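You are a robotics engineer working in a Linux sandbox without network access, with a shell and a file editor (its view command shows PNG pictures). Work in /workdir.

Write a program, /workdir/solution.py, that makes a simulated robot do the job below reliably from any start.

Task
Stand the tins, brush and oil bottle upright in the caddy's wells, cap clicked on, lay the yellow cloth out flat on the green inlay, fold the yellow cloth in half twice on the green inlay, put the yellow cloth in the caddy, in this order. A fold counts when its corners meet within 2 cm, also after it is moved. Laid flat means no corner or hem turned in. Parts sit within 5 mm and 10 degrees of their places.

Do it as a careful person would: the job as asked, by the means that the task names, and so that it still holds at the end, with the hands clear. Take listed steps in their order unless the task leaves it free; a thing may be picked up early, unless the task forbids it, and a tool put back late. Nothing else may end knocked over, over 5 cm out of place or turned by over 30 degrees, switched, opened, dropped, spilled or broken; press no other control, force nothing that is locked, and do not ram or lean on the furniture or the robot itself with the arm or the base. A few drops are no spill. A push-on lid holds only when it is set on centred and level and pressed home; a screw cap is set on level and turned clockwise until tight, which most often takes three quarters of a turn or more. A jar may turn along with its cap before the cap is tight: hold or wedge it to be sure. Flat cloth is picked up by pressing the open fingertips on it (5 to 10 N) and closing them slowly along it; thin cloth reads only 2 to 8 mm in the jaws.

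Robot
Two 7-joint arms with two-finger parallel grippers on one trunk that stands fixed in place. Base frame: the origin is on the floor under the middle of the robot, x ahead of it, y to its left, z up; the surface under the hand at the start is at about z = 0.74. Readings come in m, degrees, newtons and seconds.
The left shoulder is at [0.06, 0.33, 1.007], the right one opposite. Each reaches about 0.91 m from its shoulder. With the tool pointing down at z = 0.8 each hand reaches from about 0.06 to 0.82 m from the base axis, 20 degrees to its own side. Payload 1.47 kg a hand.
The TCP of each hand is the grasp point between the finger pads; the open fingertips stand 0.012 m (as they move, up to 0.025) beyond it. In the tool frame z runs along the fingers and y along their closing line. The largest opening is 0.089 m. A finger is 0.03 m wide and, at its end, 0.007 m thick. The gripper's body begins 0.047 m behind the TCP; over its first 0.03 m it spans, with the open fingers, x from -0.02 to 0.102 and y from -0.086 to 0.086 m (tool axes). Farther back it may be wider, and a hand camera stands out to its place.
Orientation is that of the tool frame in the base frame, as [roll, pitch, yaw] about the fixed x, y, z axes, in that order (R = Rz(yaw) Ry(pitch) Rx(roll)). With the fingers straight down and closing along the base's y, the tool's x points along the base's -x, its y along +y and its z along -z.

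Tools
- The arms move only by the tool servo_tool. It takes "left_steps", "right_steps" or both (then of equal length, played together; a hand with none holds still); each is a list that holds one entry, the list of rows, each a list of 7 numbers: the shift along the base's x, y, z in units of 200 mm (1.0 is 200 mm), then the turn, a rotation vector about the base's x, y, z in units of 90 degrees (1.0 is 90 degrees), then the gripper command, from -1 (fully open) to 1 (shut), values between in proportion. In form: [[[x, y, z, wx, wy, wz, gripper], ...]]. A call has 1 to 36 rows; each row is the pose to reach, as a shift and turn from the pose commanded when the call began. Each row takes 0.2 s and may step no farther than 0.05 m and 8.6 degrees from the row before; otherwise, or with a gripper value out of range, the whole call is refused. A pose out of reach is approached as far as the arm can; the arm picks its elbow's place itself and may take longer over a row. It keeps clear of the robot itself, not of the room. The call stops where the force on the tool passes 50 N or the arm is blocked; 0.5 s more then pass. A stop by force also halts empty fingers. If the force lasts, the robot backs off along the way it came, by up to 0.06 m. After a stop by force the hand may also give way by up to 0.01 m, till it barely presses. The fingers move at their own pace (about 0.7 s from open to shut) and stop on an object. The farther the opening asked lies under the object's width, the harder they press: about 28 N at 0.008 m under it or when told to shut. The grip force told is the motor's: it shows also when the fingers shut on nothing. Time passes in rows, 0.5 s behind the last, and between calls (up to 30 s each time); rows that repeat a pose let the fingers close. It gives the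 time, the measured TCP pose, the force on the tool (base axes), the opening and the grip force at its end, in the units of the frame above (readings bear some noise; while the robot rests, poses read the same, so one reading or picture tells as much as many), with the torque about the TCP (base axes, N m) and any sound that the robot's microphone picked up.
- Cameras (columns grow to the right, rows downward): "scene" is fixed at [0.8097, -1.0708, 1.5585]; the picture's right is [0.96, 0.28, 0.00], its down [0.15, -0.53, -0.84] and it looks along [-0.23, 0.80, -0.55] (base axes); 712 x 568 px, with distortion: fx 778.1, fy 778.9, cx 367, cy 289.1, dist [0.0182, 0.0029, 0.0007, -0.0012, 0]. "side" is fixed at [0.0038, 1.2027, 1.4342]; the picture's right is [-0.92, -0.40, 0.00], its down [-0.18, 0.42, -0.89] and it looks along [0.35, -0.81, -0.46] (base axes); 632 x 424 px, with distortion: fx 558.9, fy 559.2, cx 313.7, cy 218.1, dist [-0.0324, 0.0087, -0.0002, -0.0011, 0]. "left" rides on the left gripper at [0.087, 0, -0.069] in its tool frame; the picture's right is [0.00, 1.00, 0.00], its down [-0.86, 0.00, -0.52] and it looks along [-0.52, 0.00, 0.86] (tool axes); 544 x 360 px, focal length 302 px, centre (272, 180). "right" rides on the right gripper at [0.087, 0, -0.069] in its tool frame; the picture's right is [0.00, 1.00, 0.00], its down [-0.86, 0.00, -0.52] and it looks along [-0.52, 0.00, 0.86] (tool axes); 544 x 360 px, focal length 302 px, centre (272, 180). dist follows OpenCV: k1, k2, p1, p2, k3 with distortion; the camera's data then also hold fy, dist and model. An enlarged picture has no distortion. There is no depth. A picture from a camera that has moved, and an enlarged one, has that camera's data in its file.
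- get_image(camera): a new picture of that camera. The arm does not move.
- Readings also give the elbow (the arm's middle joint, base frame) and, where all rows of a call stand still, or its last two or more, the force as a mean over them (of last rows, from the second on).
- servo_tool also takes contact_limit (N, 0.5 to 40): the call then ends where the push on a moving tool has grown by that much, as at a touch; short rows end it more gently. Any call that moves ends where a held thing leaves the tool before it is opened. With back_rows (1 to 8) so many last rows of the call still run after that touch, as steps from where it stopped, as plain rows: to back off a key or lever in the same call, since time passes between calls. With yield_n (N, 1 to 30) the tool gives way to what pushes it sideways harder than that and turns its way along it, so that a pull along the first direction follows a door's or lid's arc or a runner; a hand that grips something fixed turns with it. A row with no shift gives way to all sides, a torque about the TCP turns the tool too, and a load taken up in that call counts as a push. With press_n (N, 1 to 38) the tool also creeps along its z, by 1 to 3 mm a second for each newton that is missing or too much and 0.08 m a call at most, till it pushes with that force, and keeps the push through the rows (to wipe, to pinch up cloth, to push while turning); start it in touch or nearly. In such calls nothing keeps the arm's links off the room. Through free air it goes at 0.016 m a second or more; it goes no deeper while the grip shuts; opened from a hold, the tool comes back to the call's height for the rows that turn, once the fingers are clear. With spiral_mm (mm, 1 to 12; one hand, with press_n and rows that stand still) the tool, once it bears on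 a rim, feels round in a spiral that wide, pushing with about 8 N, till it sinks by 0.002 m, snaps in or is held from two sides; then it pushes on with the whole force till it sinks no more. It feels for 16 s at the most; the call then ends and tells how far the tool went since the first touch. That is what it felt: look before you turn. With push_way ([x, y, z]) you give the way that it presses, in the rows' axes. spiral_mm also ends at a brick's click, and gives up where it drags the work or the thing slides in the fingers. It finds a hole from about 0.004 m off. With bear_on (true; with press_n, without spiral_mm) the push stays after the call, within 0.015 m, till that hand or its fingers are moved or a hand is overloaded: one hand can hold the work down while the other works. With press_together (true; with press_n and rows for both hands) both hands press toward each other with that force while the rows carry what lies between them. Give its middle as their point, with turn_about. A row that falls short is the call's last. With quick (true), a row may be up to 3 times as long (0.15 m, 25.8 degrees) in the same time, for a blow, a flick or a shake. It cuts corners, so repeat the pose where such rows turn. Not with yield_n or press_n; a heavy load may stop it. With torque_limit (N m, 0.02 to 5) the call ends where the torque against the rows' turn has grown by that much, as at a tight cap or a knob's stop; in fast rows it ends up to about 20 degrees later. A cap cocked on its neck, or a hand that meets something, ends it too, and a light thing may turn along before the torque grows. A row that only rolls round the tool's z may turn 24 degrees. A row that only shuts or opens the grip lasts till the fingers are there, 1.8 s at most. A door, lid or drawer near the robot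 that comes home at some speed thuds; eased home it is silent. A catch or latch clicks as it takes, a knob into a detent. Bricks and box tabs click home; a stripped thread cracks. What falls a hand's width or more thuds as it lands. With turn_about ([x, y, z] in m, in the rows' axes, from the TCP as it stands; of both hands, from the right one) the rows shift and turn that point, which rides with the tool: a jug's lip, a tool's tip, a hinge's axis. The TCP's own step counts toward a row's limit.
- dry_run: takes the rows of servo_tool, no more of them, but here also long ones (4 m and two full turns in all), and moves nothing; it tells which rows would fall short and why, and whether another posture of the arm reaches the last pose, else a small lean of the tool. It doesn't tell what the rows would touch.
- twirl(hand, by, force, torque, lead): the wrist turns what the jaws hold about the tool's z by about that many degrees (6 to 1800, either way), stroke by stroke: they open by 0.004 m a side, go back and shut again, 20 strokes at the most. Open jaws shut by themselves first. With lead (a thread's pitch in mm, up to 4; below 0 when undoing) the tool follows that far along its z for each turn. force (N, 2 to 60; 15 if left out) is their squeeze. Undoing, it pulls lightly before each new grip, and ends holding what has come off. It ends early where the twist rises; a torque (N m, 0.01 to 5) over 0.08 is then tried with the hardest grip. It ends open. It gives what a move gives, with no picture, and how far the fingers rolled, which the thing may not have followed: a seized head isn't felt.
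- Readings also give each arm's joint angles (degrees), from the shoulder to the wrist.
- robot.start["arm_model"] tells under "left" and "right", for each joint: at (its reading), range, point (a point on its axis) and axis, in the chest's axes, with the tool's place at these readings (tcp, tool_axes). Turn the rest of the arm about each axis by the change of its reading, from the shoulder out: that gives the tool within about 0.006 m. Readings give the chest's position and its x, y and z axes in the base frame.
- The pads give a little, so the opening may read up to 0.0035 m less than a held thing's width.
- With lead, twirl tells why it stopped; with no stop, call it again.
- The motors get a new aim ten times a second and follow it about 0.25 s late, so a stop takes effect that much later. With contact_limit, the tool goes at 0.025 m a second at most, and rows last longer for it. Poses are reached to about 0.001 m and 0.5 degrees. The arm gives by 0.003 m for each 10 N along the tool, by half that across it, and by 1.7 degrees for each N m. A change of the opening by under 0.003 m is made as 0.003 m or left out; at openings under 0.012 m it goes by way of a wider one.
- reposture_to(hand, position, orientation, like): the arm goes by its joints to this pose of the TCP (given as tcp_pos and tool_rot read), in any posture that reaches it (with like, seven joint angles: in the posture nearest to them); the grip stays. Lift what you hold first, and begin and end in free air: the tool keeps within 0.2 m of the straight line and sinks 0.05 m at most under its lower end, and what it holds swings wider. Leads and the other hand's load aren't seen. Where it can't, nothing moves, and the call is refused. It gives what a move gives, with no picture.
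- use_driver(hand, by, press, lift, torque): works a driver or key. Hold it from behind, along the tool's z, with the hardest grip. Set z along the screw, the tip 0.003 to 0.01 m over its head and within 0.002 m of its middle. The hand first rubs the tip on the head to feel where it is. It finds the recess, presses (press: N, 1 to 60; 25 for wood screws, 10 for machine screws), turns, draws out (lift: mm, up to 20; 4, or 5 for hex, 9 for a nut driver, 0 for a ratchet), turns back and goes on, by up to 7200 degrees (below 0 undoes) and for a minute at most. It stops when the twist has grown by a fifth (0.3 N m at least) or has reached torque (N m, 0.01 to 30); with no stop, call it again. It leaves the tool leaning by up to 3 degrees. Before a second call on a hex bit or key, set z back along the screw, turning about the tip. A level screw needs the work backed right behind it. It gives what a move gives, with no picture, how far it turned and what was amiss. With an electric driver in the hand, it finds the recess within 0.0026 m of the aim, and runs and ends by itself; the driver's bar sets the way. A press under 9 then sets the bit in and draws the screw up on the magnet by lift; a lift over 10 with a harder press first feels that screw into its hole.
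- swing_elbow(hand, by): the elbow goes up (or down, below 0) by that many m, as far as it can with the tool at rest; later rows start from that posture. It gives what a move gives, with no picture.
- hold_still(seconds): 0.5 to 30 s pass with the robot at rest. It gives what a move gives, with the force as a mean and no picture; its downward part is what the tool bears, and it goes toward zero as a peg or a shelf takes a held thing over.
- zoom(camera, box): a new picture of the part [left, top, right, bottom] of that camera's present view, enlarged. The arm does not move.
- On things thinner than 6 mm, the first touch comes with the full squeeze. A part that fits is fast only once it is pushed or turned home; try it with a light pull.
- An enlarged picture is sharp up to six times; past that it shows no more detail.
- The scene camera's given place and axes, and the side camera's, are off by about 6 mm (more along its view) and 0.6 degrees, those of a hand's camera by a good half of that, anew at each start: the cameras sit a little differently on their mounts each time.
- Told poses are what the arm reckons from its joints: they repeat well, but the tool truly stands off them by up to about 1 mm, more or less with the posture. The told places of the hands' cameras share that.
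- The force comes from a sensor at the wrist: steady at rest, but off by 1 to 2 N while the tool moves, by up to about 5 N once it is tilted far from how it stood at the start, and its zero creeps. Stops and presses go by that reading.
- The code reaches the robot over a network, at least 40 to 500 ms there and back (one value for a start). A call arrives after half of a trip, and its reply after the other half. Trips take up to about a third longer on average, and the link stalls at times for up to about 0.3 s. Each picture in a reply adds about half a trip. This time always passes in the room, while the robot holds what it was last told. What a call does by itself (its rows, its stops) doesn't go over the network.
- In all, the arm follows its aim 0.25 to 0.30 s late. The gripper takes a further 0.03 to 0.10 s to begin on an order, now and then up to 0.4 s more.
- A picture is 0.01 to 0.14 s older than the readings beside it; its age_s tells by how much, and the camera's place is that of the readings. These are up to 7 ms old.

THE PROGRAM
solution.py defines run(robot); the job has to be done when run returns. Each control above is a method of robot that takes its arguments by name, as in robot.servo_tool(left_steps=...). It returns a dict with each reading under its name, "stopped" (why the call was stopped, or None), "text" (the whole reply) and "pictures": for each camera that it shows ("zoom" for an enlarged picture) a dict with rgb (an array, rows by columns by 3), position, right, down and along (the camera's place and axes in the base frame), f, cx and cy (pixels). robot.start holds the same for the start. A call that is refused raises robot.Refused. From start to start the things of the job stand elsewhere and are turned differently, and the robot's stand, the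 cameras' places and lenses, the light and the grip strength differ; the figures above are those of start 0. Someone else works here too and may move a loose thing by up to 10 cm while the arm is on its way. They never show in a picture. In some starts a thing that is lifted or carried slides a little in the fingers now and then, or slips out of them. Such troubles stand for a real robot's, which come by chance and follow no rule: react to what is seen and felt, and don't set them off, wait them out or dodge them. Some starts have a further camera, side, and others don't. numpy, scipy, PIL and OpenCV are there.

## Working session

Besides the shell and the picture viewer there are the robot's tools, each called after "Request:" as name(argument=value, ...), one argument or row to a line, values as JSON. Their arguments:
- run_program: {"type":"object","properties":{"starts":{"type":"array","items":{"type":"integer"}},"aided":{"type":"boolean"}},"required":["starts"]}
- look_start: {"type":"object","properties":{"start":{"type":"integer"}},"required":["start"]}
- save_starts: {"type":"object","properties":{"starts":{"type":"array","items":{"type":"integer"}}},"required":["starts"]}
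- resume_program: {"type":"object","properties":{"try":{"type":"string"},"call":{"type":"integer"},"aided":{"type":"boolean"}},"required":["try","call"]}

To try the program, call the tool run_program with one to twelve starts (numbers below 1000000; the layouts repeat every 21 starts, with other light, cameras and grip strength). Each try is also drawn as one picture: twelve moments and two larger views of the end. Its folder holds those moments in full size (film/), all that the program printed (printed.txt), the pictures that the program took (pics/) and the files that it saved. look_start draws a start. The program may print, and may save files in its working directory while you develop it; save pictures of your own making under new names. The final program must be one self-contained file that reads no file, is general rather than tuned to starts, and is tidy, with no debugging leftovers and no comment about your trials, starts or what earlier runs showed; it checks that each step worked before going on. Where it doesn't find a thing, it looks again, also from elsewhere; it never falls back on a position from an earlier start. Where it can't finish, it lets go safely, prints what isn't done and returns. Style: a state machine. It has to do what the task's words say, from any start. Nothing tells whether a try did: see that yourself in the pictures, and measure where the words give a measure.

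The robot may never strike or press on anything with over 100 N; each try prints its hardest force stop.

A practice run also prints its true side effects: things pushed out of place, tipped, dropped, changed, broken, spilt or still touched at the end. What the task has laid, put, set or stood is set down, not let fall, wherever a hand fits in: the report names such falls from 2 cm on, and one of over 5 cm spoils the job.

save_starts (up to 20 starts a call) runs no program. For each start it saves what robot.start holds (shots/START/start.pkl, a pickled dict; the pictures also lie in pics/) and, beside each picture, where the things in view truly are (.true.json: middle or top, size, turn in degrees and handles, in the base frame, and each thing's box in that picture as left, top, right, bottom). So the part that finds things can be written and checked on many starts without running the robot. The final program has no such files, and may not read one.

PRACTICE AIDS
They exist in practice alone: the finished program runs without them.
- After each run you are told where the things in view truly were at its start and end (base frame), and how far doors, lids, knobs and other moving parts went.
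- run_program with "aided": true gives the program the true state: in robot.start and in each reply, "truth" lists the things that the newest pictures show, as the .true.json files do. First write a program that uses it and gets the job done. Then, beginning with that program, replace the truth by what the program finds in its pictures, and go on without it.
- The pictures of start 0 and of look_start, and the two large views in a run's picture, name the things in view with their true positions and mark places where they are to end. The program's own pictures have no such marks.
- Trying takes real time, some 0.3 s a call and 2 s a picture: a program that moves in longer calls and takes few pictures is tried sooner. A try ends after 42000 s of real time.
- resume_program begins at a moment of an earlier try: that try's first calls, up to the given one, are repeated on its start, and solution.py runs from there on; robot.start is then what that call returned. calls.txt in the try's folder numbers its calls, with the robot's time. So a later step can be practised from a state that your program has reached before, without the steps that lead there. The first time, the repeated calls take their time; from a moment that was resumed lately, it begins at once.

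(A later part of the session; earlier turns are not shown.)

```bash
cd /workdir && cat src/65_stower.py src/60_grips.py; grep -vE "^#" runs/124_start114/log.txt | cut -c1-220 | head -80
```

```text
# ----------------------------------------------------------------------------
# Finding, taking and putting the parts with the right hand
# ----------------------------------------------------------------------------

class Stower:
    def __init__(self, scout):
        self.scout, self.arms, self.eyes, self.room = scout, scout.arms, scout.eyes, scout.room
        self.route = None

    def close_up(self, view, shape, place):
        return self.eyes.zoom("right", view, place[0] + (shape.rims(place) - place[0]) * (1 + 0.024 / shape.length))

    def survey(self, wanted):
        """Looks over the table from more and more places until the wanted part is made out;
        failing that, the likeliest place is kept for a close look."""
        room = self.room
        views, doubtful, loose = [], [], [shape for shape in PARTS if shape not in room.stowed]
        for k in range(len(Scout.LOOKOUTS)):
            view = self.scout.lookout(k)
            if view and not views and not self.scout.caddy_stands(view):
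                self.scout.measure_caddy()
            views = views[-1:] + [view] if view else views
            if view is None or len(views) < 2:
                continue
            for shape in list(loose):
                found = sorted(((likeness - room.doubt(shape, place[0]), place)
                                for likeness, place in self.candidates(shape, views) if likeness > 0.3), key=lambda f: -f[0])
                log('   survey', k, shape.name, [(round(f[0], 2), np.round(f[1][0], 3).tolist()) for f in found[:1]])  #DBG
                if found and found[0][0] > 0.5:
                    room.places[shape] = found[0][1]
                    loose.remove(shape)
                else:
                    room.places.pop(shape, None)
                    doubtful += found[:1] * (shape is wanted)
            if wanted not in loose:
                return
        if not doubtful:
            raise Trouble(f"the {wanted.name} was not found")
        room.places[wanted] = max(doubtful, key=lambda f: f[0])[1]

    def candidates(self, shape, views):
        """Places where the part may be, best first, but for those in another part or in the dark of an empty well."""
        room, goal = self.room, self.room.goal(shape)
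        wells = [room.caddy.well(owner) for owner in Caddy.WELLS if owner not in room.stowed] if shape is CAP else []
        found = [(likeness, place) for likeness, place in room.search(shape, views)
                 if all(other.distance(p, place[0]) > 0 for other, p in room.places.items() if other is not shape)
                 and all(norm((well - place[0])[:2]) > 0.012 for well in wells)]
        if shape is CAP and BOTTLE in room.stowed:
            found.append((min(CAP.likeness(view, goal[0][None], UP)[0] for view in views), goal))
        return sorted(found, key=lambda f: -f[0])

    def locate(self, shape, slants):
        """Measures a part's place from close above; False if it is not about where it was last seen."""
        guess = self.room.places[shape][0]
        for _ in range(2):
            view = self.scout.view_of("right", guess, 0.23, slants)
            found = self.candidates(shape, [view]) if view else []
            if not found or found[0][0] < 0.4:
                return False
            best, (centre, _) = max(found, key=lambda f: f[0] - 0.5 * norm(f[1][0] - guess))
            if norm((centre - guess)[:2]) < 0.035:
                break
            guess = centre
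        found = [f for f in found if f[0] > best - 0.35 and norm(f[1][0] - centre) < 0.045]
        close = self.eyes.zoom("right", view, centre + (shape.length / 2 + 0.018) * np.vstack([np.eye(3), -np.eye(3)]))
        fits = [(*shape.fit(place, [close], above=self.hidden_below(place)), likeness) for likeness, place in found]
        place, share, likeness = max(fits, key=lambda f: f[1] + 0.4 * f[2])
        log('   locate', shape.name, np.round(place[0], 4), np.round(place[1], 2), round(share, 2), round(likeness, 2)); logtruth(shape, place)  #DBG
        if share < (0.2 if likeness > 0.95 and standing(place[1]) else 0.5):
            return False
        self.room.places[shape] = self.open_end_down(place, close) if shape is CAP else place
        return self.others_in_place(view, shape)

    def hidden_below(self, place):
        caddy = self.room.caddy
        in_block = (np.abs(caddy.local(place[0])[:2]) < caddy.HALF).all() and not caddy.over_tray(place[0])
        return caddy.top[2] if in_block else 0.0

    def others_in_place(self, view, shape):
        """Whether the taller loose parts that the picture shows are still where they were."""
        return all(other.likeness(view, centre[None], axis)[0] > 0.15
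                   for other, (centre, axis) in self.room.places.items()
                   if other is not shape and other not in self.room.stowed and other.half_height(axis) > 0.012
                   and view.sees(other.rims((centre, axis))).all())

    def open_end_down(self, place, top_view):
        """The cap's place with its axis from the open end to the closed one, found by looking into its ends."""
        centre, axis = place

        def hollowness(view, end):
            (middle, way), share = CAP.fit((centre, -end), [view], RESTING, 0.003)
            face, light = middle - way * CAP.length / 2, view.rgb.astype(np.float32).mean(-1) + 2
            inner, rim = (np.median(view.sample(light, face + ring((0, 0, 0), r, 24)[0] @ frame_about(way).T))
                          for r in (0.004, 0.0077))
            log('   hollow', np.round(end, 2), round(inner / rim, 2), round(share, 2))  #DBG
            return (0.75 - inner / rim) * (share > 0.4)

        if standing(axis):
            return centre, -UP if hollowness(top_view, UP) > 0 else UP
        evidence = 0.5 * (CAP.fit(place, [top_view])[1] - CAP.fit((centre, -axis), [top_view])[1])
        log('   chamfer', round(evidence, 2))  #DBG
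        for sign in (1, -1) if evidence > 0 else (-1, 1):
            end = -sign * axis
            view = abs(evidence) < 0.3 and self.scout.view_of("right", centre, 0.25, (55, 45),
                                                              azimuth(end) + np.array([0, 20, -20]))
            if view:
                evidence += sign * hollowness(self.close_up(view, CAP, place), end)
        return centre, axis if evidence > 0 else -axis

    def plan(self, shape):
        """Whether there is a way for the part to its goal, or first into the tray, lying or standing so that it can go on."""
        room, start, goal = self.room, self.room.places[shape], self.room.goal(shape)
        planner = Planner(room, shape)

        def route_to(place, mouth):
            for _, width, take, put in planner.grips(start, place)[:10]:
                way = planner.way(start, moved(take, opening=width), moved(put, opening=width), mouth)
                if way and self.arms.can_follow({"right": [way[0], take] + way + [put]}):
                    return Route(width, take, way, put, start, place)
            return None

        route = route_to(goal, room.goal(BOTTLE)[0][2] + BOTTLE.length / 2 if shape is CAP else room.caddy.top[2])
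        if route is None:
            for place in planner.stopovers(start, goal)[:6]:
                route = route or route_to(place, room.caddy.top[2])
        route and log('   route', shape.name, 'take', np.round(route.take, 3).tolist(), 'put', np.round(route.put, 3).tolist(), 'way z', [round(float(q[2]), 3) for q in route.way], np.round(route.goal[1], 2))  #DBG
        self.route = route
        return route is not None

    def nudge(self, shape):
        """Draws a part that cannot be taken where it lies toward more room, with the shut fingertips on top of it."""
        room, arms, (centre, axis) = self.room, self.arms, self.room.places[shape]
        top, options = centre + shape.half_height(axis) * UP, []
        bearing = max(range(0, 360, 15), key=lambda a: room.clearance(centre + at(0.03 * heading(a), 0.03), without=shape)
                      + 0.3 * (room.caddy.over_tray(centre + at(0.04 * heading(a), 0)) == room.caddy.over_tray(centre)))
        way = at(heading(bearing), 0)
        for face, lean in itertools.product(range(-135, 136, 15), (0, 12, 24)):
            q = by_tip("right", top, face, -lean * way[:2])
            q = moved(q, UP * (top[2] - lowest(q)))
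            gap = min(room.clearance(*hand_spheres(moved(q, by)), without=shape) for by in (0 * UP, 0.03 * UP, 0.022 * way))
            options += [(strain("right", q) + lean / 20 - 200 * min(gap, 0.01), q)] * (gap > 0.002)
        if shape.half_height(axis) > 0.025 or not options:
            raise Trouble(f"no way was found to carry the {shape.name}")
        q = min(options, key=lambda o: o[0])[1]
        log('   NUDGE', bearing, q.round(3))  #DBG
        self.scout.travel({"right": moved(q, 0.012 * UP)})
        arms.move({"right": [moved(q, -0.004 * UP)]}, step=0.003, contact_limit=2.5)
        arms.move({"right": [moved(arms.pose("right"), 0.022 * way)]}, step=0.003)
        arms.shift("right", 0.04 * UP, step=0.01)

    def holds(self):
        return (self.route is not None and self.arms.opening["right"] < self.route.width
                and -0.005 < self.arms.width("right") - self.route.width < 0.004)

    def pick(self, shape):
        """Takes the part after a last look at it; returns its place in the tool's axes."""
        arms, route = self.arms, self.route
        top = shape.rims(route.start)[:, 2].max()
        self.scout.travel({"right": moved(route.take, UP * (top + 0.016 - lowest(route.take)))})
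        close = self.close_up(self.eyes.look("right"), shape, route.start)
        place, share = shape.fit(route.start, [close], above=self.hidden_below(route.start))
        off = at((place[0] - route.start[0])[:2], 0)
        log('   hover', np.round(off * 1000, 1), round(np.degrees(np.arccos(min(1, place[1] @ route.start[1]))), 1), round(share, 2))  #DBG
        if share < (0.4 if norm(off) < 0.003 else 0.6) or place[1] @ route.start[1] < 0.99:
            raise Trouble(f"the {shape.name} has moved")
        off *= 0.5 if norm(off) < 0.0025 else 1
        take = moved(route.take, off)
        arms.move({"right": [moved(arms.pose("right"), off), take]}, step=0.005, contact_limit=5)
        if arms.pose("right")[2] > take[2] + 0.003:
            raise Trouble(f"the fingers met something at the {shape.name}")
        arms.move({"right": [moved(take, opening=route.width - 0.008)] * 2})
        if not self.holds():
            raise Trouble(f"the jaws missed the {shape.name}")
        del self.room.places[shape]
        frame = arms.frame("right")
        return (route.start[0] + off - arms.read("right", "tcp_pos")) @ frame, route.start[1] @ frame

    def carry(self, shape):
        way = [moved(q, opening=self.arms.opening["right"]) for q in self.route.way]
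        self.arms.go({"right": way[:1] * 2 + way[1:]}, step=0.025, turn=6)
        if not self.holds():
            raise Trouble(f"the {shape.name} has slipped out")

    def held_place(self, held):
        frame = self.arms.frame("right")
        return self.arms.read("right", "tcp_pos") + frame @ held[0], frame @ held[1]

    def regard_held(self, shape, held):
        """The part's place in the tool's axes as the camera shows it now."""
        frame, place = self.arms.frame("right"), self.held_place(held)
        close = self.close_up(self.eyes.look("right"), shape, place)
        seen, share = shape.fit(place, [close], (0.004, 0.0002, 0.006, 0.002, 0.12, 0.002), 0.008, frame)
        shift, tilt = seen[0] - place[0], np.degrees(np.arccos(min(1, seen[1] @ place[1])))
        log('   held', np.round(shift @ frame * 1000, 1), round(tilt, 1), round(share, 2)); logtruth(shape, place); logtruth(shape, seen)  #DBG
        if share < 0.5 or (norm(shift) < 0.002 and tilt < 3):
            return held
        return (seen[0] - self.arms.read("right", "tcp_pos")) @ frame, seen[1] @ frame

    def pose_for(self, held, goal):
        """The pose near the present one that has the held part at the goal."""
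        now, (_, axis) = self.arms.pose("right"), self.held_place(held)
        frame = turning(np.cross(axis, goal[1])) @ self.arms.frame("right")
        face, lean = face_and_lean(frame, now[3])
        return pose(goal[0] - frame @ held[0], face, lean, now[6])

    def lower(self, put):
        """Goes down to a pose until the part bears; returns how far above the pose it came to rest."""
        arms = self.arms
        arms.move({"right": [moved(put, z=arms.pose("right")[2])]}, step=0.005)
        arms.move({"right": [moved(put, -0.0015 * UP)]}, step=0.004, contact_limit=4)
        return arms.pose("right")[2] - put[2]

    def put(self, shape, held, goal):
        """Lowers the held part onto the goal. If it lands on the rim, a broad one feels its way into its well,
        and a slim one, which would tip in the jaws, is raised and tried close by."""
        arms, put, in_tray = self.arms, self.pose_for(held, goal), self.room.caddy.over_tray(goal[0])
        short = self.lower(put)
        log('   put short', round(short * 1000, 1))  #DBG
        for width in (4, 7) if shape.hold.width > 0.02 and not in_tray else ():
            if short > 0.009 and self.holds():
                arms.move({"right": [arms.pose("right")] * 2}, press_n=8, push_way=[0, 0, -1], spiral_mm=width)
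                if arms.pose("right")[2] - put[2] < short - 0.0015:
                    self.lower(moved(arms.pose("right"), z=put[2]))
                short = arms.pose("right")[2] - put[2]
                log('   spiral short', round(short * 1000, 1))  #DBG
        for bearing in (0, 180, 60, -60, 120, -120) if shape.hold.width < 0.02 and not in_tray else ():
            if short > 0.009 and self.holds():
                arms.shift("right", 0.004 * UP)
                short = self.lower(moved(put, at(0.0021 * heading(put[3] + bearing), 0)))
                log('   peck short', bearing, round(short * 1000, 1)); logtruth(shape, goal)  #DBG
        if not self.holds():
            raise Trouble(f"the {shape.name} has slipped out")
        if short > (0.018 if in_tray else 0.009):
            raise Trouble(f"the {shape.name} does not go home")
        self.let_go()
        self.room.places[shape] = goal

    def let_go(self):
        """Opens the jaws a little and draws them straight up."""
        arms = self.arms
        here = moved(arms.pose("right"), opening=max(arms.opening["right"], arms.width("right") + 0.012))
        arms.move({"right": [here, here]})
        self.route = None
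        arms.go({"right": [moved(here, 0.012 * UP), moved(here, UP * max(0.02, self.room.table + 0.11 - lowest(here)))]},
                step=0.02)

    def put_back(self):
        """Takes what the hand holds back the way it came, and sets it down where it was taken."""
        now = self.arms.pose("right")
        way = [moved(q, 0.008 * UP, opening=now[6]) for q in self.route.way]
        nearest = min(range(len(way)), key=lambda k: norm((way[k] - now)[:2]))
        self.arms.go({"right": [moved(now, z=max(now[2], way[nearest][2]))] + way[nearest::-1]}, step=0.025, turn=6)
        self.lower(moved(self.route.take, -0.004 * UP, opening=now[6]))
        self.let_go()

    def is_home(self, shape, slants=(35, 20, -25)):
        """Looks whether the part stands upright at its goal, with the caddy where it was."""
        goal = self.room.goal(shape)
        view = self.scout.view_of("right", goal[0], 0.24, slants)
        if view is None:
            return False
        spread = (0.003, 0.003, 0.003 if shape is CAP else 0.0005, 0.05, 0.05, 0.05)
        (centre, axis), share = shape.fit(goal, [self.close_up(view, shape, goal)], spread, above=self.hidden_below(goal))
        log('   CHECK', np.round((centre - goal[0]) * 1000, 1), np.round(axis, 3), share); logtruth(shape, (centre, axis))  #DBG
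        return (share > 0.5 and norm(centre - goal[0]) < 0.0045 and axis[2] > np.cos(np.radians(8))
                and self.scout.caddy_stands(view, 0.3, 0.005))

    def press_cap(self):
        """Presses the cap with the shut fingertips, harder and harder, until it is heard to snap."""
        arms, top = self.arms, self.room.goal(CAP)[0] + UP * CAP.length / 2
        over = by_tip("right", top + 0.015 * UP, 0.0)
        self.scout.travel({"right": over})
        if not arms.move({"right": [moved(over, -0.022 * UP)]}, step=0.003, contact_limit=3):
            raise Trouble("the fingers did not meet the cap")
        before = arms.snaps
        for force in (10, 19, 28, 38, 38):
            if arms.snaps == before:
                eased = moved(arms.pose("right"), at(np.clip(0.0005 * arms.force("right")[:2], -0.003, 0.003), 0))
                arms.move({"right": [eased] * 6}, press_n=force, push_way=[0, 0, -1])
        arms.shift("right", 0.05 * UP)
        return arms.snaps > before


# ----------------------------------------------------------------------------
# Planning how a part is taken, carried and put
# ----------------------------------------------------------------------------

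# A grip's style: the height on the part where the fingers end, their angle from its axis, the camera's side,
# the width between the jaws, whether they take the part by its ends, and how far off the middle of their pads.
Style = collections.namedtuple("Style", "height angle flip width by_ends off")
Route = collections.namedtuple("Route", "width take way put start goal")


def grip_pose(shape, place, style, side, margin):
    """The right hand's pose that holds the shape; side is the direction from its axis toward the hand."""
    centre, axis = place
    c, s = heading(style.angle)
    z, x = -c * axis - s * side, s * axis - c * side
    past = PAD if s < 0.01 else min(shape.hold.width / 2 - 0.0015, 0.012)
    if style.by_ends:
        x = np.cross(axis, z)
        tip = centre - past * side
    else:
        tip = centre + (style.height - shape.length / 2) * axis - past * side - PAD * np.sign(90 - style.angle) * x
    tip, x = tip + style.off * x, style.flip * x
    return pose_of("right", tip - tip_length(style.width) * z, np.stack([x, np.cross(z, x), z], 1), style.width + margin)


class Planner:
    """Ways to move one part in the room as it is now."""

    def __init__(self, room, shape):
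        self.room, self.shape = room, shape
        self.known = {}

    def clearance(self, centres, radii=0.0):
        return self.room.clearance(centres, radii, without=self.shape)

    def stances(self, place, style, margins):
        """The poses of a style that are in reach and clear of the room, with their costs, cheapest first."""
        key = (*place[0], *place[1], *style, *margins)
        if key in self.known:
        axis, found = place[1], []
        for side in [at(heading(a), 0) for a in range(0, 360, 15)] if standing(axis) else [UP]:
            for rank, margin in enumerate(margins):
                q = grip_pose(self.shape, place, style, unit(side - (side @ axis) * axis), margin)
                cost = strain("right", q) + strain("right", moved(q, 0.05 * UP))
                if norm(q[4:6]) > 75 or cost == np.inf or self.clearance(*wrist_spheres("right", q)) < 0:
                    break
                centres, radii = hand_spheres(q)
                near = self.clearance(centres + np.array([0.006, 0.02, 0.04])[:, None, None] * UP, radii)
                if near > 0.003 and self.clearance(centres, radii) > 0.0005:
                    found.append((cost + 0.5 * rank + 200 * max(0, 0.007 - near), q))
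                    if near > 0.007:
                        break
        self.known[key] = sorted(found, key=lambda f: f[0])[:8]

    def grips(self, start, goal):
        """Pairs of poses that take the part at the start and put it at the goal, with costs, cheapest first."""
        hold, length, found = self.shape.hold, self.shape.length, []
        holds = [(hold.top, 0), (hold.across, 90), (length - hold.top, 180)]
        if self.room.caddy.over_tray(start[0]):
            holds += [(hold.aslant, a) for a in (33, 38, 43, 48)] + [(length - max(hold.aslant, 0.0215), a) for a in (135, 140)]
        cramped = self.clearance(self.shape.rims(start) + 0.015 * UP) < 0.0145
        offs = (0, 0.006, -0.006, 0.0115, -0.0115) if cramped else (0,)
        styles = [Style(*how, flip, hold.width, False, off) for how in holds for flip in (1, -1) for off in offs]
        if length < 0.05 and not standing(start[1]) and not standing(goal[1]):
            styles += [Style(0, 90, flip, length, True, off) for flip in (1, -1) for off in offs]
        for style in styles:
            takes = self.stances(start, style, (0.022, 0.013, 0.008))
            puts = self.stances(goal, style, (0.012,)) if takes else []
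            awkward = style.by_ends + 150 * abs(style.off)
            found += [(a + b + awkward + norm(take[3:6] - put[3:6]) / 200 + abs(take[3]) / 400, style.width, take, put)
                      for (a, take), (b, put) in itertools.product(takes, puts)]
        return sorted(found, key=lambda f: f[0])

    def way(self, start, take, put, mouth):
        """The lowest clear way from above the pose `take` to above `put`, where the part's foot is over `mouth`.
        It leaves the part room to slide a little in the fingers."""
        held = (self.shape.rims(start) - take[:3]) @ axes(take)

        def lifted(q, foot):
            return moved(q, UP * max(0.01, foot - (q[:3] + held @ axes(q).T)[:, 2].min()))

        def gap(q):
            return self.clearance(q[:3] + held @ axes(q).T)

        def clear(a, b, least):
            count = int(max(norm(a[:3] - b[:3]) / 0.008, norm(a[3:6] - b[3:6]) / 6)) + 2
            return all(gap(q) > least and self.clearance(*hand_spheres(q)) > 0.0065 for q in np.linspace(a, b, count))

        aside = at(across(unit(put[:2] - take[:2])), 0)
        for extra, roomy in itertools.product((0, 0.017, 0.037, 0.06, 0.08), (0.015, 0.0)):
            level = self.room.caddy.top[2] + 0.018 + extra
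            first, last = lifted(take, level), lifted(put, max(level, mouth + 0.012))
            least = max(0.0065, min(roomy, gap(first) - 0.001, gap(last) - 0.001))
            if not (clear(first, first, least) and clear(last, last, least)):
                continue
            if clear(first, last, least):
                return [first, last]
            for off, share in itertools.product((0, 0.05, -0.05, 0.1, -0.1), (0.7, 0.4, 1.0, 0.0)):
                via = moved(first + share * (last - first), off * aside, z=last[2] if share > 0.5 else None)
                if in_reach("right", via) and clear(first, via, least) and clear(via, last, least):
                    return [first, via, via, last]
        return None

    def stopovers(self, start, goal):
        """Places in the tray that the part can be brought to, first those from which it goes on best,
        then those from which a broad one can at least be stood up in the tray."""
        shape, found = self.shape, []
        broad, upright = shape.hold.width > 0.02, (self.room.caddy.tray() + shape.half_height(UP) * UP, UP)
        ways = [shape.lying(yaw) for yaw in range(0, 360, 30)] + [UP] * broad
        if (start[1][2] < -0.7 or shape is CAP and start[1][2] > 0.7) and not self.room.caddy.over_tray(start[0]):
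            ways.append(start[1])
        for x, axis in itertools.product((-0.06, 0.0, 0.06), ways):
            place = (self.room.caddy.tray(x) + shape.half_height(axis) * UP, axis)
            other = norm(place[0] - start[0]) > 0.03 or axis @ start[1] < 0.95
            there = other and self.clearance(shape.rims(place) + 0.02 * UP) > 0.012 and self.grips(start, place)
            if there:
                onward = self.grips(place, goal)
                rising = broad and not onward and not standing(axis) and self.grips(place, upright)
                rest = 2 * onward[0][0] if onward else 25 + 2 * rising[0][0] if rising else 50
                found.append((there[0][0] + rest + abs(x), place))
        return [place for _, place in sorted(found, key=lambda f: f[0])]
===== get_ready None 0
   posture left [-13.2 -33.9   2.8 128.9   1.2  85.  -10.8] [-0.056   0.3     1.2792] 0.011
   posture right [ -24.4   -4.7   10.2  101.5   30.7   91.5 -105.8] [ 0.0889 -0.3331  1.3031] 0.004
   posture right [-30.8 -20.5  20.1 120.   36.3  64.8 -67.5] [ 0.021 -0.286  1.299] 0.039
   caddy [ 0.54848283 -0.2705013   0.76633341] -0.004862081155880715 0.9203338391502276 [-0.00148962  0.00408988  0.00313174 -0.00024653 -0.0019536  -0.00346629]
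===== next_part None 13
===== search_part polish tin 13
   posture right [-38.6 -21.5  26.3 119.3  38.5  66.6 -69. ] [ 0.025  -0.2721  1.297 ] 0.053
   UNWIND right [-38.6 -21.5  26.3 119.3  38.5  66.6 -69. ]
   UNWOUND right [ 19.4 -20.8 -21.2 121.2  17.5  57.5 -53.9]
   caddy check [-0.1  0.3  0. ] 0.03 0.85
   posture right [  2.7 -40.7  16.8 137.5   1.7  52.3  18. ] [-0.0939 -0.322   1.262 ] 0.066
   UNWIND right [  2.7 -40.7  16.8 137.5   1.7  52.3  18. ]
   UNWOUND right [ 23.  -38.5   1.8 137.2 -14.1  53.6  30.4]
   survey 1 polish tin [(np.float64(0.74), [0.359, -0.185, 0.762])]
   survey 1 wax tin [(np.float64(0.68), [0.329, -0.364, 0.763])]
   survey 1 brush [(np.float64(0.71), [0.463, -0.07, 0.749])]
   survey 1 oil bottle [(np.float64(0.61), [0.332, -0.3, 0.782])]
   survey 1 bottle cap [(np.float64(0.69), [0.33, -0.437, 0.749])]
===== locate_part polish tin 20
   locate polish tin [ 0.3593 -0.1851  0.7623] [ 0. -0.  1.] 1.0 0.99
      vs truth [1.3 0.9 0.3] truth [0.358, -0.186, 0.762] -168.0 0
===== take_part polish tin 23
   route polish tin take [0.359, -0.185, 0.79, 0.0, -0.0, 0.0, 0.069] put [0.459, -0.368, 0.795, 0.0, -0.0, -0.0, 0.059] way z [0.834, 0.834] [0. 0. 1.]
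   hover [-0.1  0.   0. ] 0.0 0.84
===== carry_part polish tin 29
   held [ 0.1 -0.  -1.4] 0.3 0.86
      vs truth [ 0.7 -0.6 -0.3] truth [0.459, -0.366, 0.807] -168.0 0
      vs truth [ 0.8 -0.6  1.2] truth [0.459, -0.366, 0.807] -168.0 0
===== put_part polish tin 32
   put short 0.3
===== check_part polish tin 36
   CHECK [0.1 0.1 0. ] [0.004 0.001 1.   ] 0.7739130434782608
      vs truth [0.5 0.1 0.4] truth [0.459, -0.368, 0.767] -168.0 0
   caddy check [-0.2  0.3  0. ] 0.13 0.76
===== next_part polish tin 39
===== locate_part wax tin 39
   locate wax tin [ 0.3301 -0.3634  0.7628] [0. 0. 1.] 0.71 0.99
      vs truth [0.1 0.6 0.8] truth [0.33, -0.364, 0.762] 112.0 0
===== take_part wax tin 43
   route wax tin take [0.33, -0.363, 0.791, -45.0, -0.0, -0.0, 0.061] put [0.528, -0.368, 0.796, -45.0, 0.0, -0.0, 0.051] way z [0.835, 0.835, 0.835, 0.835] [0. 0. 1.]
   hover [ 0.1 -0.4  0. ] 0.0 0.78
===== carry_part wax tin 50
TROUBLE the right hand did not arrive (stopped in row 5 (right hand): the held thing left the tool; the commanded pose is now the measured one)
===== search_part wax tin 53
   posture right [ -2.6 -19.1  -2.9 120.6  25.8  60.2 -59.8] [ 0.014  -0.3311  1.301 ] -0.006
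   caddy check [-0.2  0.2  0. ] 0.02 0.81
   posture right [-14.8 -45.9  28.8 137.2  17.4  54.    5.8] [-0.1061 -0.2601  1.2439] 0.129
   UNWIND right [-14.8 -45.9  28.8 137.2  17.4  54.    5.8]
   UNWOUND right [ 19.5 -38.9   4.5 137.6 -11.6  52.7  28.6]
   survey 1 wax tin [(np.float64(0.61), [0.345, -0.409, 0.76])]
   survey 1 brush [(np.float64(0.71), [0.463, -0.071, 0.749])]
   survey 1 oil bottle [(np.float64(0.58), [0.332, -0.301, 0.782])]
   survey 1 bottle cap [(np.float64(0.48), [0.34, -0.324, 0.749])]
===== locate_part wax tin 58
   locate wax tin [ 0.3457 -0.4074  0.7602] [ 0.33 -0.94  0.01] 0.92 0.82
      vs truth [0.7 0.6 1.2] truth [0.345, -0.408, 0.759] -161.0 90
===== take_part wax tin 61
   route wax tin take [0.345, -0.407, 0.772, -70.446, 0.108, -0.303, 0.061] put [0.548, -0.237, 0.777, -90.0, -0.0, -0.322, 0.051] way z [0.816, 0.816, 0.816, 0.816] [-0.   -1.    0.01]
   hover [ 0.9 -0.7  0. ] 0.0 0.8
TROUBLE the fingers met something at the wax tin
===== search_part wax tin 69
   posture right [ 51.3 -29.9 -45.6 121.6  -1.7  55.6 -39.1] [ 0.0181 -0.443   1.2789] -0.118
   caddy check [-0.6  0.6 -0. ] 0.04 0.84
   posture right [ 27.1 -38.6  -1.1 137.2 -17.4  54.2  33.1] [-0.0661 -0.396   1.2689] -0.007
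   survey 1 wax tin [(np.float64(0.61), [0.345, -0.409, 0.76])]
   survey 1 brush [(np.float64(0.71), [0.462, -0.07, 0.749])]
   survey 1 oil bottle [(np.float64(0.62), [0.331, -0.299, 0.782])]
   survey 1 bottle cap [(np.float64(0.54), [0.666, -0.526, 0.749])]
===== locate_part wax tin 74
   locate wax tin [ 0.3459 -0.4071  0.7602] [ 0.35 -0.94  0.01] 0.92 0.64
      vs truth [-0.1  0.9  1.2] truth [0.346, -0.408, 0.759] -160.0 90
===== take_part wax tin 78
   route wax tin take [0.346, -0.407, 0.772, -69.565, 0.112, -0.301, 0.061] put [0.548, -0.237, 0.777, -90.0, -0.0, -0.322, 0.051] way z [0.816, 0.816, 0.816, 0.816] [-0.   -1.    0.01]
   hover [ 0.8 -1.1  0. ] 0.0 0.8
TROUBLE the fingers met something at the wax tin
===== search_part wax tin 86
   posture right [ 56.6 -33.1 -48.7 121.6  -7.2  55.8 -35. ] [ 0.021  -0.461   1.2709] -0.136
   caddy check [-1.   1.2 -0. ] 0.02 0.84
   posture right [ 30.5 -38.4  -3.6 136.8 -19.6  54.8  35. ] [-0.0599 -0.4039  1.269 ] -0.016
```

```bash
cd /workdir && for s in 103 105 108 112 113; do echo == $s; grep -E "SHEET|===== (fold|stow|check_c)|SCOOP|NIP|TRAYFIT" runs/124_start$s/log.txt | awk '/fold_cloth /{f=1; print p} {if(/SHEET/)p=$0} f' | cut -c1-290 | head -22; done
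```

```text
== 103
   SHEET k4 area 0.995 L [407, 414] W [298, 294] short [4, -1, 0, 2, -1, -2, 5, -3] over [-33, -41, -77] | open 0.98 c [[33, 341, 0], [43, 47, 0], [437, 54, 14], [431, 345, 14]] pairs [398, 394, 294, 291, 496, 489]
===== fold_cloth None 301
   NIP 5.5 [0.0024, 0.0024]
   SHEET k5 area 0.514 L [207, 208] W [302, 299] short  over [-22, -42, -73] | open 0.51 c [[23, 346, 1], [29, 54, 0], [32, 44, 0], [26, 342, 0]] pairs [5, 10, 292, 298, 302, 288]
===== fold_cloth_again None 327
   NIP 4.5 [0.0032, 0.0024]
   NIP 4.5 [0.0044, 0.0108]
   NIP 4.5 [0.0048, 0.0036]
   SHEET k8 area 0.261 L [153, 148] W [215, 207] short  over [-5, -120, -84] | open 0.26 c [[24, 122, 0], [31, 132, 1], [13, 136, 2], [21, 132, 3]] pairs [11, 18, 12, 9, 18, 10]
===== check_corners None 396
===== stow_cloth None 404
   SCOOP 0.002
   SHEET k10 area 0.266 L [161, 149] W [202, 207] short  over [3, -118, -83] | open 0.27 c [[32, 119, 0], [33, 128, 2], [14, 132, 2], [23, 128, 3]] pairs [13, 19, 9, 10, 22, 10]
   NIP 4 [0.0]
   NIP 4 [0.002]
   SHEET k11 area 0.266 L [322, 262] W [117, 117] short  over [-70, -69, -102] | open 0.27 c [[333, 276, 18], [270, 201, 7], [116, 147, 0], [104, 151, 2]] pairs [261, 163, 99, 13, 253, 173]
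   NIP 6 [0.0044, 0.0036]
   SHEET k12 area 0.508 L [264, 264] W [343, 343] short  over [-91, -28, -48] | open 0.51 c [[356, 340, 0], [90, 302, 0], [275, 101, 4], [186, 74, 0]] pairs [316, 273, 269, 93, 252, 247]
   NIP 6 [0.0024, 0.0024]
   SHEET k13 area 0.498 L [286, 286] W [377, 377] short  over [-71, -24, -22] | open 0.5 c [[88, 283, 12], [320, 389, 30], [72, 115, 16], [326, 36, 19]] pairs [343, 370, 256, 266, 169, 353]
   NIP 6 [0.0027, 0.0024]
   SHEET k14 area 0.885 L [386, 357] W [301, 282] short [30, 51, 1, 10, 1, 5, -4, 1] over [-42, -48, -47] | open 0.88 c [[45, 91, 10], [90, 371, 14], [399, 335, 20], [412, 60, 20]] pairs [368, 311, 284, 275, 430, 448]
== 105
   SHEET k10 area 1.007 L [414, 415] W [296, 295] short [-2, -3, 1, 2, -2, -4, -1, -3] over [-18, -37, -80] | open 0.99 c [[16, 335, 0], [22, 37, 0], [425, 46, 15], [423, 334, 15]] pairs [407, 403, 298, 288, 501, 499]
===== fold_cloth None 438
   NIP 5.5 [0.0026, 0.0026]
   SHEET k11 area 0.515 L [210, 209] W [300, 297] short  over [-24, -48, -72] | open 0.51 c [[28, 347, 0], [25, 49, 0], [27, 47, 0], [30, 344, 0]] pairs [4, 3, 298, 297, 300, 295]
===== fold_cloth_again None 461
   NIP 4.5 [0.0026, 0.0045]
   NIP 4.5 [0.009, 0.0038]
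   NIP 4.5 [0.0048, 0.0051]
   SHEET k14 area 0.277 L [147, 168] W [229, 210] short  over [-1, -103, -91] | open 0.28 c [[30, 330, 6], [18, 306, 2], [-1, 298, 0], [35, 324, 14]] pairs [11, 21, 27, 47, 45, 28]
   NIP 4 [0.0]
   NIP 4 [0.0019]
   SHEET k15 area 0.303 L [293, 256] W [203, 83] short  over [-70, -60, -86] | open 0.3 c [[76, 147, 0], [178, 277, 15], [105, 223, 17], [172, 104, 0]] pairs [105, 91, 166, 138, 83, 174]
   NIP 6 [0.0029, 0.0032]
   SHEET k16 area 0.554 L [410, 410] W [273, 273] short  over [-33, -12, -36] | open 0.55 c [[31, 286, 8], [195, 383, 8], [183, 153, 9], [312, 16, 0]] pairs [390, 230, 191, 188, 202, 385]
   NIP 6 [0.0026, 0.0026]
   SHEET k17 area 0.741 L [224, 274] W [386, 376] short  over [-43, 17, -32] | open 0.74 c [[330, 390, 8], [41, 338, 0], [184, 5, 32], [354, 46, 17]] pairs [345, 364, 294, 176, 412, 428]
   NIP 6 [0.0029, 0.0026]
   SHEET k18 area 0.969 L [415, 405] W [295, 284] short [-2, 5, 5, 10, 0, 7, -1, 6] over [-28, -37, -64] | open 0.95 c [[453, 315, 2], [423, 42, 12], [26, 67, 0], [53, 356, 0]] pairs [402, 398, 275, 290, 494, 485]
== 108
   SHEET k8 area 0.995 L [416, 410] W [293, 294] short [-3, 2, 4, 3, 1, -2, -4, 0] over [-24, -51, -70] | open 0.99 c [[28, 347, 9], [27, 56, 0], [428, 53, 16], [430, 349, 14]] pairs [402, 401, 291, 296, 496, 498]
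===== fold_cloth None 401
   NIP 5.5 [0.0024, 0.0024]
   SHEET k9 area 0.519 L [212, 206] W [308, 296] short  over [-14, -41, -66] | open 0.51 c [[29, 334, 14], [41, 44, 0], [13, 57, 0], [27, 356, 0]] pairs [26, 31, 291, 299, 278, 312]
===== fold_cloth_again None 427
   NIP 4 [0.0024]
   SHEET k12 area 0.448 L [374, 280] W [157, 221] short  over [-30, -26, -103] | open 0.44 c [[186, 287, 1], [337, 286, 28], [28, 88, 0], [112, 162, 0]] pairs [145, 368, 153, 112, 254, 258]
   NIP 6 [0.0024, 0.0024]
   SHEET k13 area 0.503 L [283, 283] W [370, 370] short  over [-63, -22, -11] | open 0.51 c [[294, 417, 9], [117, 343, 0], [318, 28, 17], [62, 104, 0]] pairs [390, 374, 192, 268, 390, 245]
   NIP 6 [0.0027, 0.0024]
   SHEET k14 area 0.917 L [409, 413] W [274, 268] short [3, 0, 25, 28, -2, 2, 2, -2] over [-34, -38, -95] | open 0.91 c [[34, 315, 5], [52, 53, 0], [461, 59, 2], [433, 326, 14]] pairs [399, 409, 263, 269, 498, 469]
   NIP 6 [0.0016, 0.0027]
   SHEET k15 area 0.959 L [411, 413] W [290, 279] short [0, -1, 10, 16, 6, -1, -2, 0] over [-27, -2, -98] | open 0.95 c [[439, 324, 4], [441, 52, 22], [55, 10, 16], [26, 282, 0]] pairs [415, 388, 273, 274, 496, 475]
   NIP 6 [0.0024, 0.0084]
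   SHEET k16 area 0.924 L [410, 407] W [282, 267] short [3, 5, 19, 26, 0, -1, -2, -1] over [-41, -58, -78] | open 0.92 c [[42, 342, 0], [49, 66, 0], [456, 72, 7], [440, 340, 14]] pairs [398, 407, 276, 269, 494, 478]
   NIP 6 [0.0024, 0.0084]
   SHEET k17 area 0.966 L [414, 414] W [288, 281] short [-2, -2, 11, 14, 1, 0, -2, -3] over [-28, -40, -84] | open 0.96 c [[433, 336, 13], [429, 63, 19], [41, 46, 18], [29, 324, 0]] pairs [404, 388, 273, 279, 488, 478]
   NIP 6 [0.0027, 0.0019]
   SHEET k20 area 0.898 L [281, 263] W [413, 386] short [134, 147, -109, -96, 10, 4, 0, -1] over [-34, -1, -8] | open 0.89 c [[45, 1, 0], [337, 32, 0], [341, 394, 0], [53, 410, 11]] pairs [409, 362, 294, 289, 492, 473]
== 112
   SHEET k7 area 1.008 L [417, 413] W [296, 295] short [-4, -1, 2, 2, -1, -4, -4, -5] over [-21, -30, -84] | open 0.99 c [[431, 337, 7], [435, 44, 11], [25, 31, 3], [19, 327, 8]] pairs [412, 410, 293, 296, 508, 503]
===== fold_cloth None 366
   NIP 5.5 [0.0024, 0.0024]
   SHEET k8 area 0.513 L [208, 208] W [302, 299] short  over [-26, -47, -72] | open 0.51 c [[30, 349, 1], [26, 52, 0], [26, 50, 5], [28, 345, 12]] pairs [12, 5, 297, 295, 299, 293]
===== fold_cloth_again None 390
   NIP 4.5 [0.0024, 0.0027]
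   NIP 4.5 [0.0116, 0.0027]
   NIP 4.5 [0.0041, 0.0031]
   SHEET k11 area 0.262 L [147, 156] W [215, 207] short  over [-4, -120, -85] | open 0.27 c [[20, 324, 0], [15, 322, 1], [29, 336, 5], [39, 332, 0]] pairs [21, 20, 5, 12, 16, 26]
===== check_corners None 458
===== stow_cloth None 466
   SCOOP 0.002
   SHEET k13 area 0.265 L [149, 158] W [214, 208] short  over [-1, -120, -85] | open 0.27 c [[16, 324, 0], [12, 322, 1], [27, 336, 6], [35, 332, 0]] pairs [21, 21, 5, 11, 17, 25]
===== stow_cloth None 489
   SCOOP 0.002
   SHEET k14 area 0.268 L [152, 161] W [213, 207] short  over [-2, -119, -87] | open 0.27 c [[16, 324, 0], [12, 322, 1], [29, 334, 6], [35, 332, 0]] pairs [21, 21, 5, 9, 17, 25]
   NIP 4 [0.0017]
   SHEET k15 area 0.236 L [278, 198] W [104, 170] short  over [-92, -82, -101] | open 0.24 c [[89, 126, 3], [164, 134, 18], [215, 201, 36], [159, 240, 0]] pairs [134, 86, 77, 77, 150, 108]
   NIP 6 [0.0082, 0.0024]
   SHEET k16 area 0.259 L [110, 142] W [262, 291] short  over [-142, -19, -61] | open 0.26 c [[227, 25, 15], [287, 91, 9], [283, 261, 6], [139, 242, 0]] pairs [235, 170, 89, 145, 243, 212]
   NIP 6 [0.002, 0.0031]
   SHEET k17 area 0.696 L [276, 287] W [372, 274] short  over [-26, -14, -45] | open 0.7 c [[331, 97, 21], [110, 16, 9], [31, 377, 1], [324, 341, 4]] pairs [245, 370, 236, 295, 411, 389]
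== 113
   SHEET k9 area 0.972 L [407, 405] W [293, 290] short [5, 6, 5, 6, 1, -5, -4, 7] over [-27, -50, -46] | open 1.0 c [[39, 376, 0], [21, 78, 0], [411, 52, 14], [451, 342, 0]] pairs [413, 391, 299, 293, 494, 505]
===== fold_cloth None 438
   NIP 5.5 [0.0024, 0.0024]
   SHEET k10 area 0.491 L [204, 202] W [296, 293] short  over [-30, -51, -64] | open 0.52 c [[32, 354, 3], [28, 58, 2], [28, 53, 0], [31, 351, 1]] pairs [4, 5, 296, 298, 301, 293]
===== fold_cloth_again None 461
   NIP 4.5 [0.0028, 0.0044]
   SHEET k13 area 0.248 L [149, 145] W [209, 200] short  over [-15, -132, -73] | open 0.26 c [[12, 137, 7], [30, 136, 4], [12, 137, 5], [10, 142, 5]] pairs [6, 18, 18, 5, 2, 21]
===== check_corners None 506
===== stow_cloth None 514
   SCOOP 0.002
   SHEET k15 area 0.249 L [151, 146] W [208, 201] short  over [-11, -132, -75] | open 0.26 c [[12, 139, 8], [26, 136, 5], [8, 138, 6], [7, 142, 6]] pairs [6, 18, 15, 4, 5, 20]
===== stow_cloth None 539
   SCOOP 0.002
   SHEET k16 area 0.252 L [154, 148] W [206, 201] short  over [-11, -132, -77] | open 0.26 c [[15, 138, 8], [26, 136, 5], [8, 138, 6], [7, 142, 6]] pairs [9, 18, 12, 4, 7, 20]
===== stow_cloth None 563
   SCOOP 0.002
   SHEET k17 area 0.252 L [154, 148] W [206, 202] short  over [-9, -132, -76] | open 0.27 c [[12, 138, 8], [23, 136, 5], [5, 138, 6], [4, 143, 6]] pairs [10, 18, 12, 5, 7, 20]
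===== stow_cloth None 587
   SCOOP 0.002
===== check_cloth None 609
   SHEET k18 area 0.268 L [205, 209] W [167, 150] short  over [-138, 187, -437] | open 0.27 c [[140, -37, 13], [139, -41, 10], [144, -21, 11], [147, -20, 11]] pairs [18, 21, 5, 3, 17, 22]
   TRAYFIT 30.0
```

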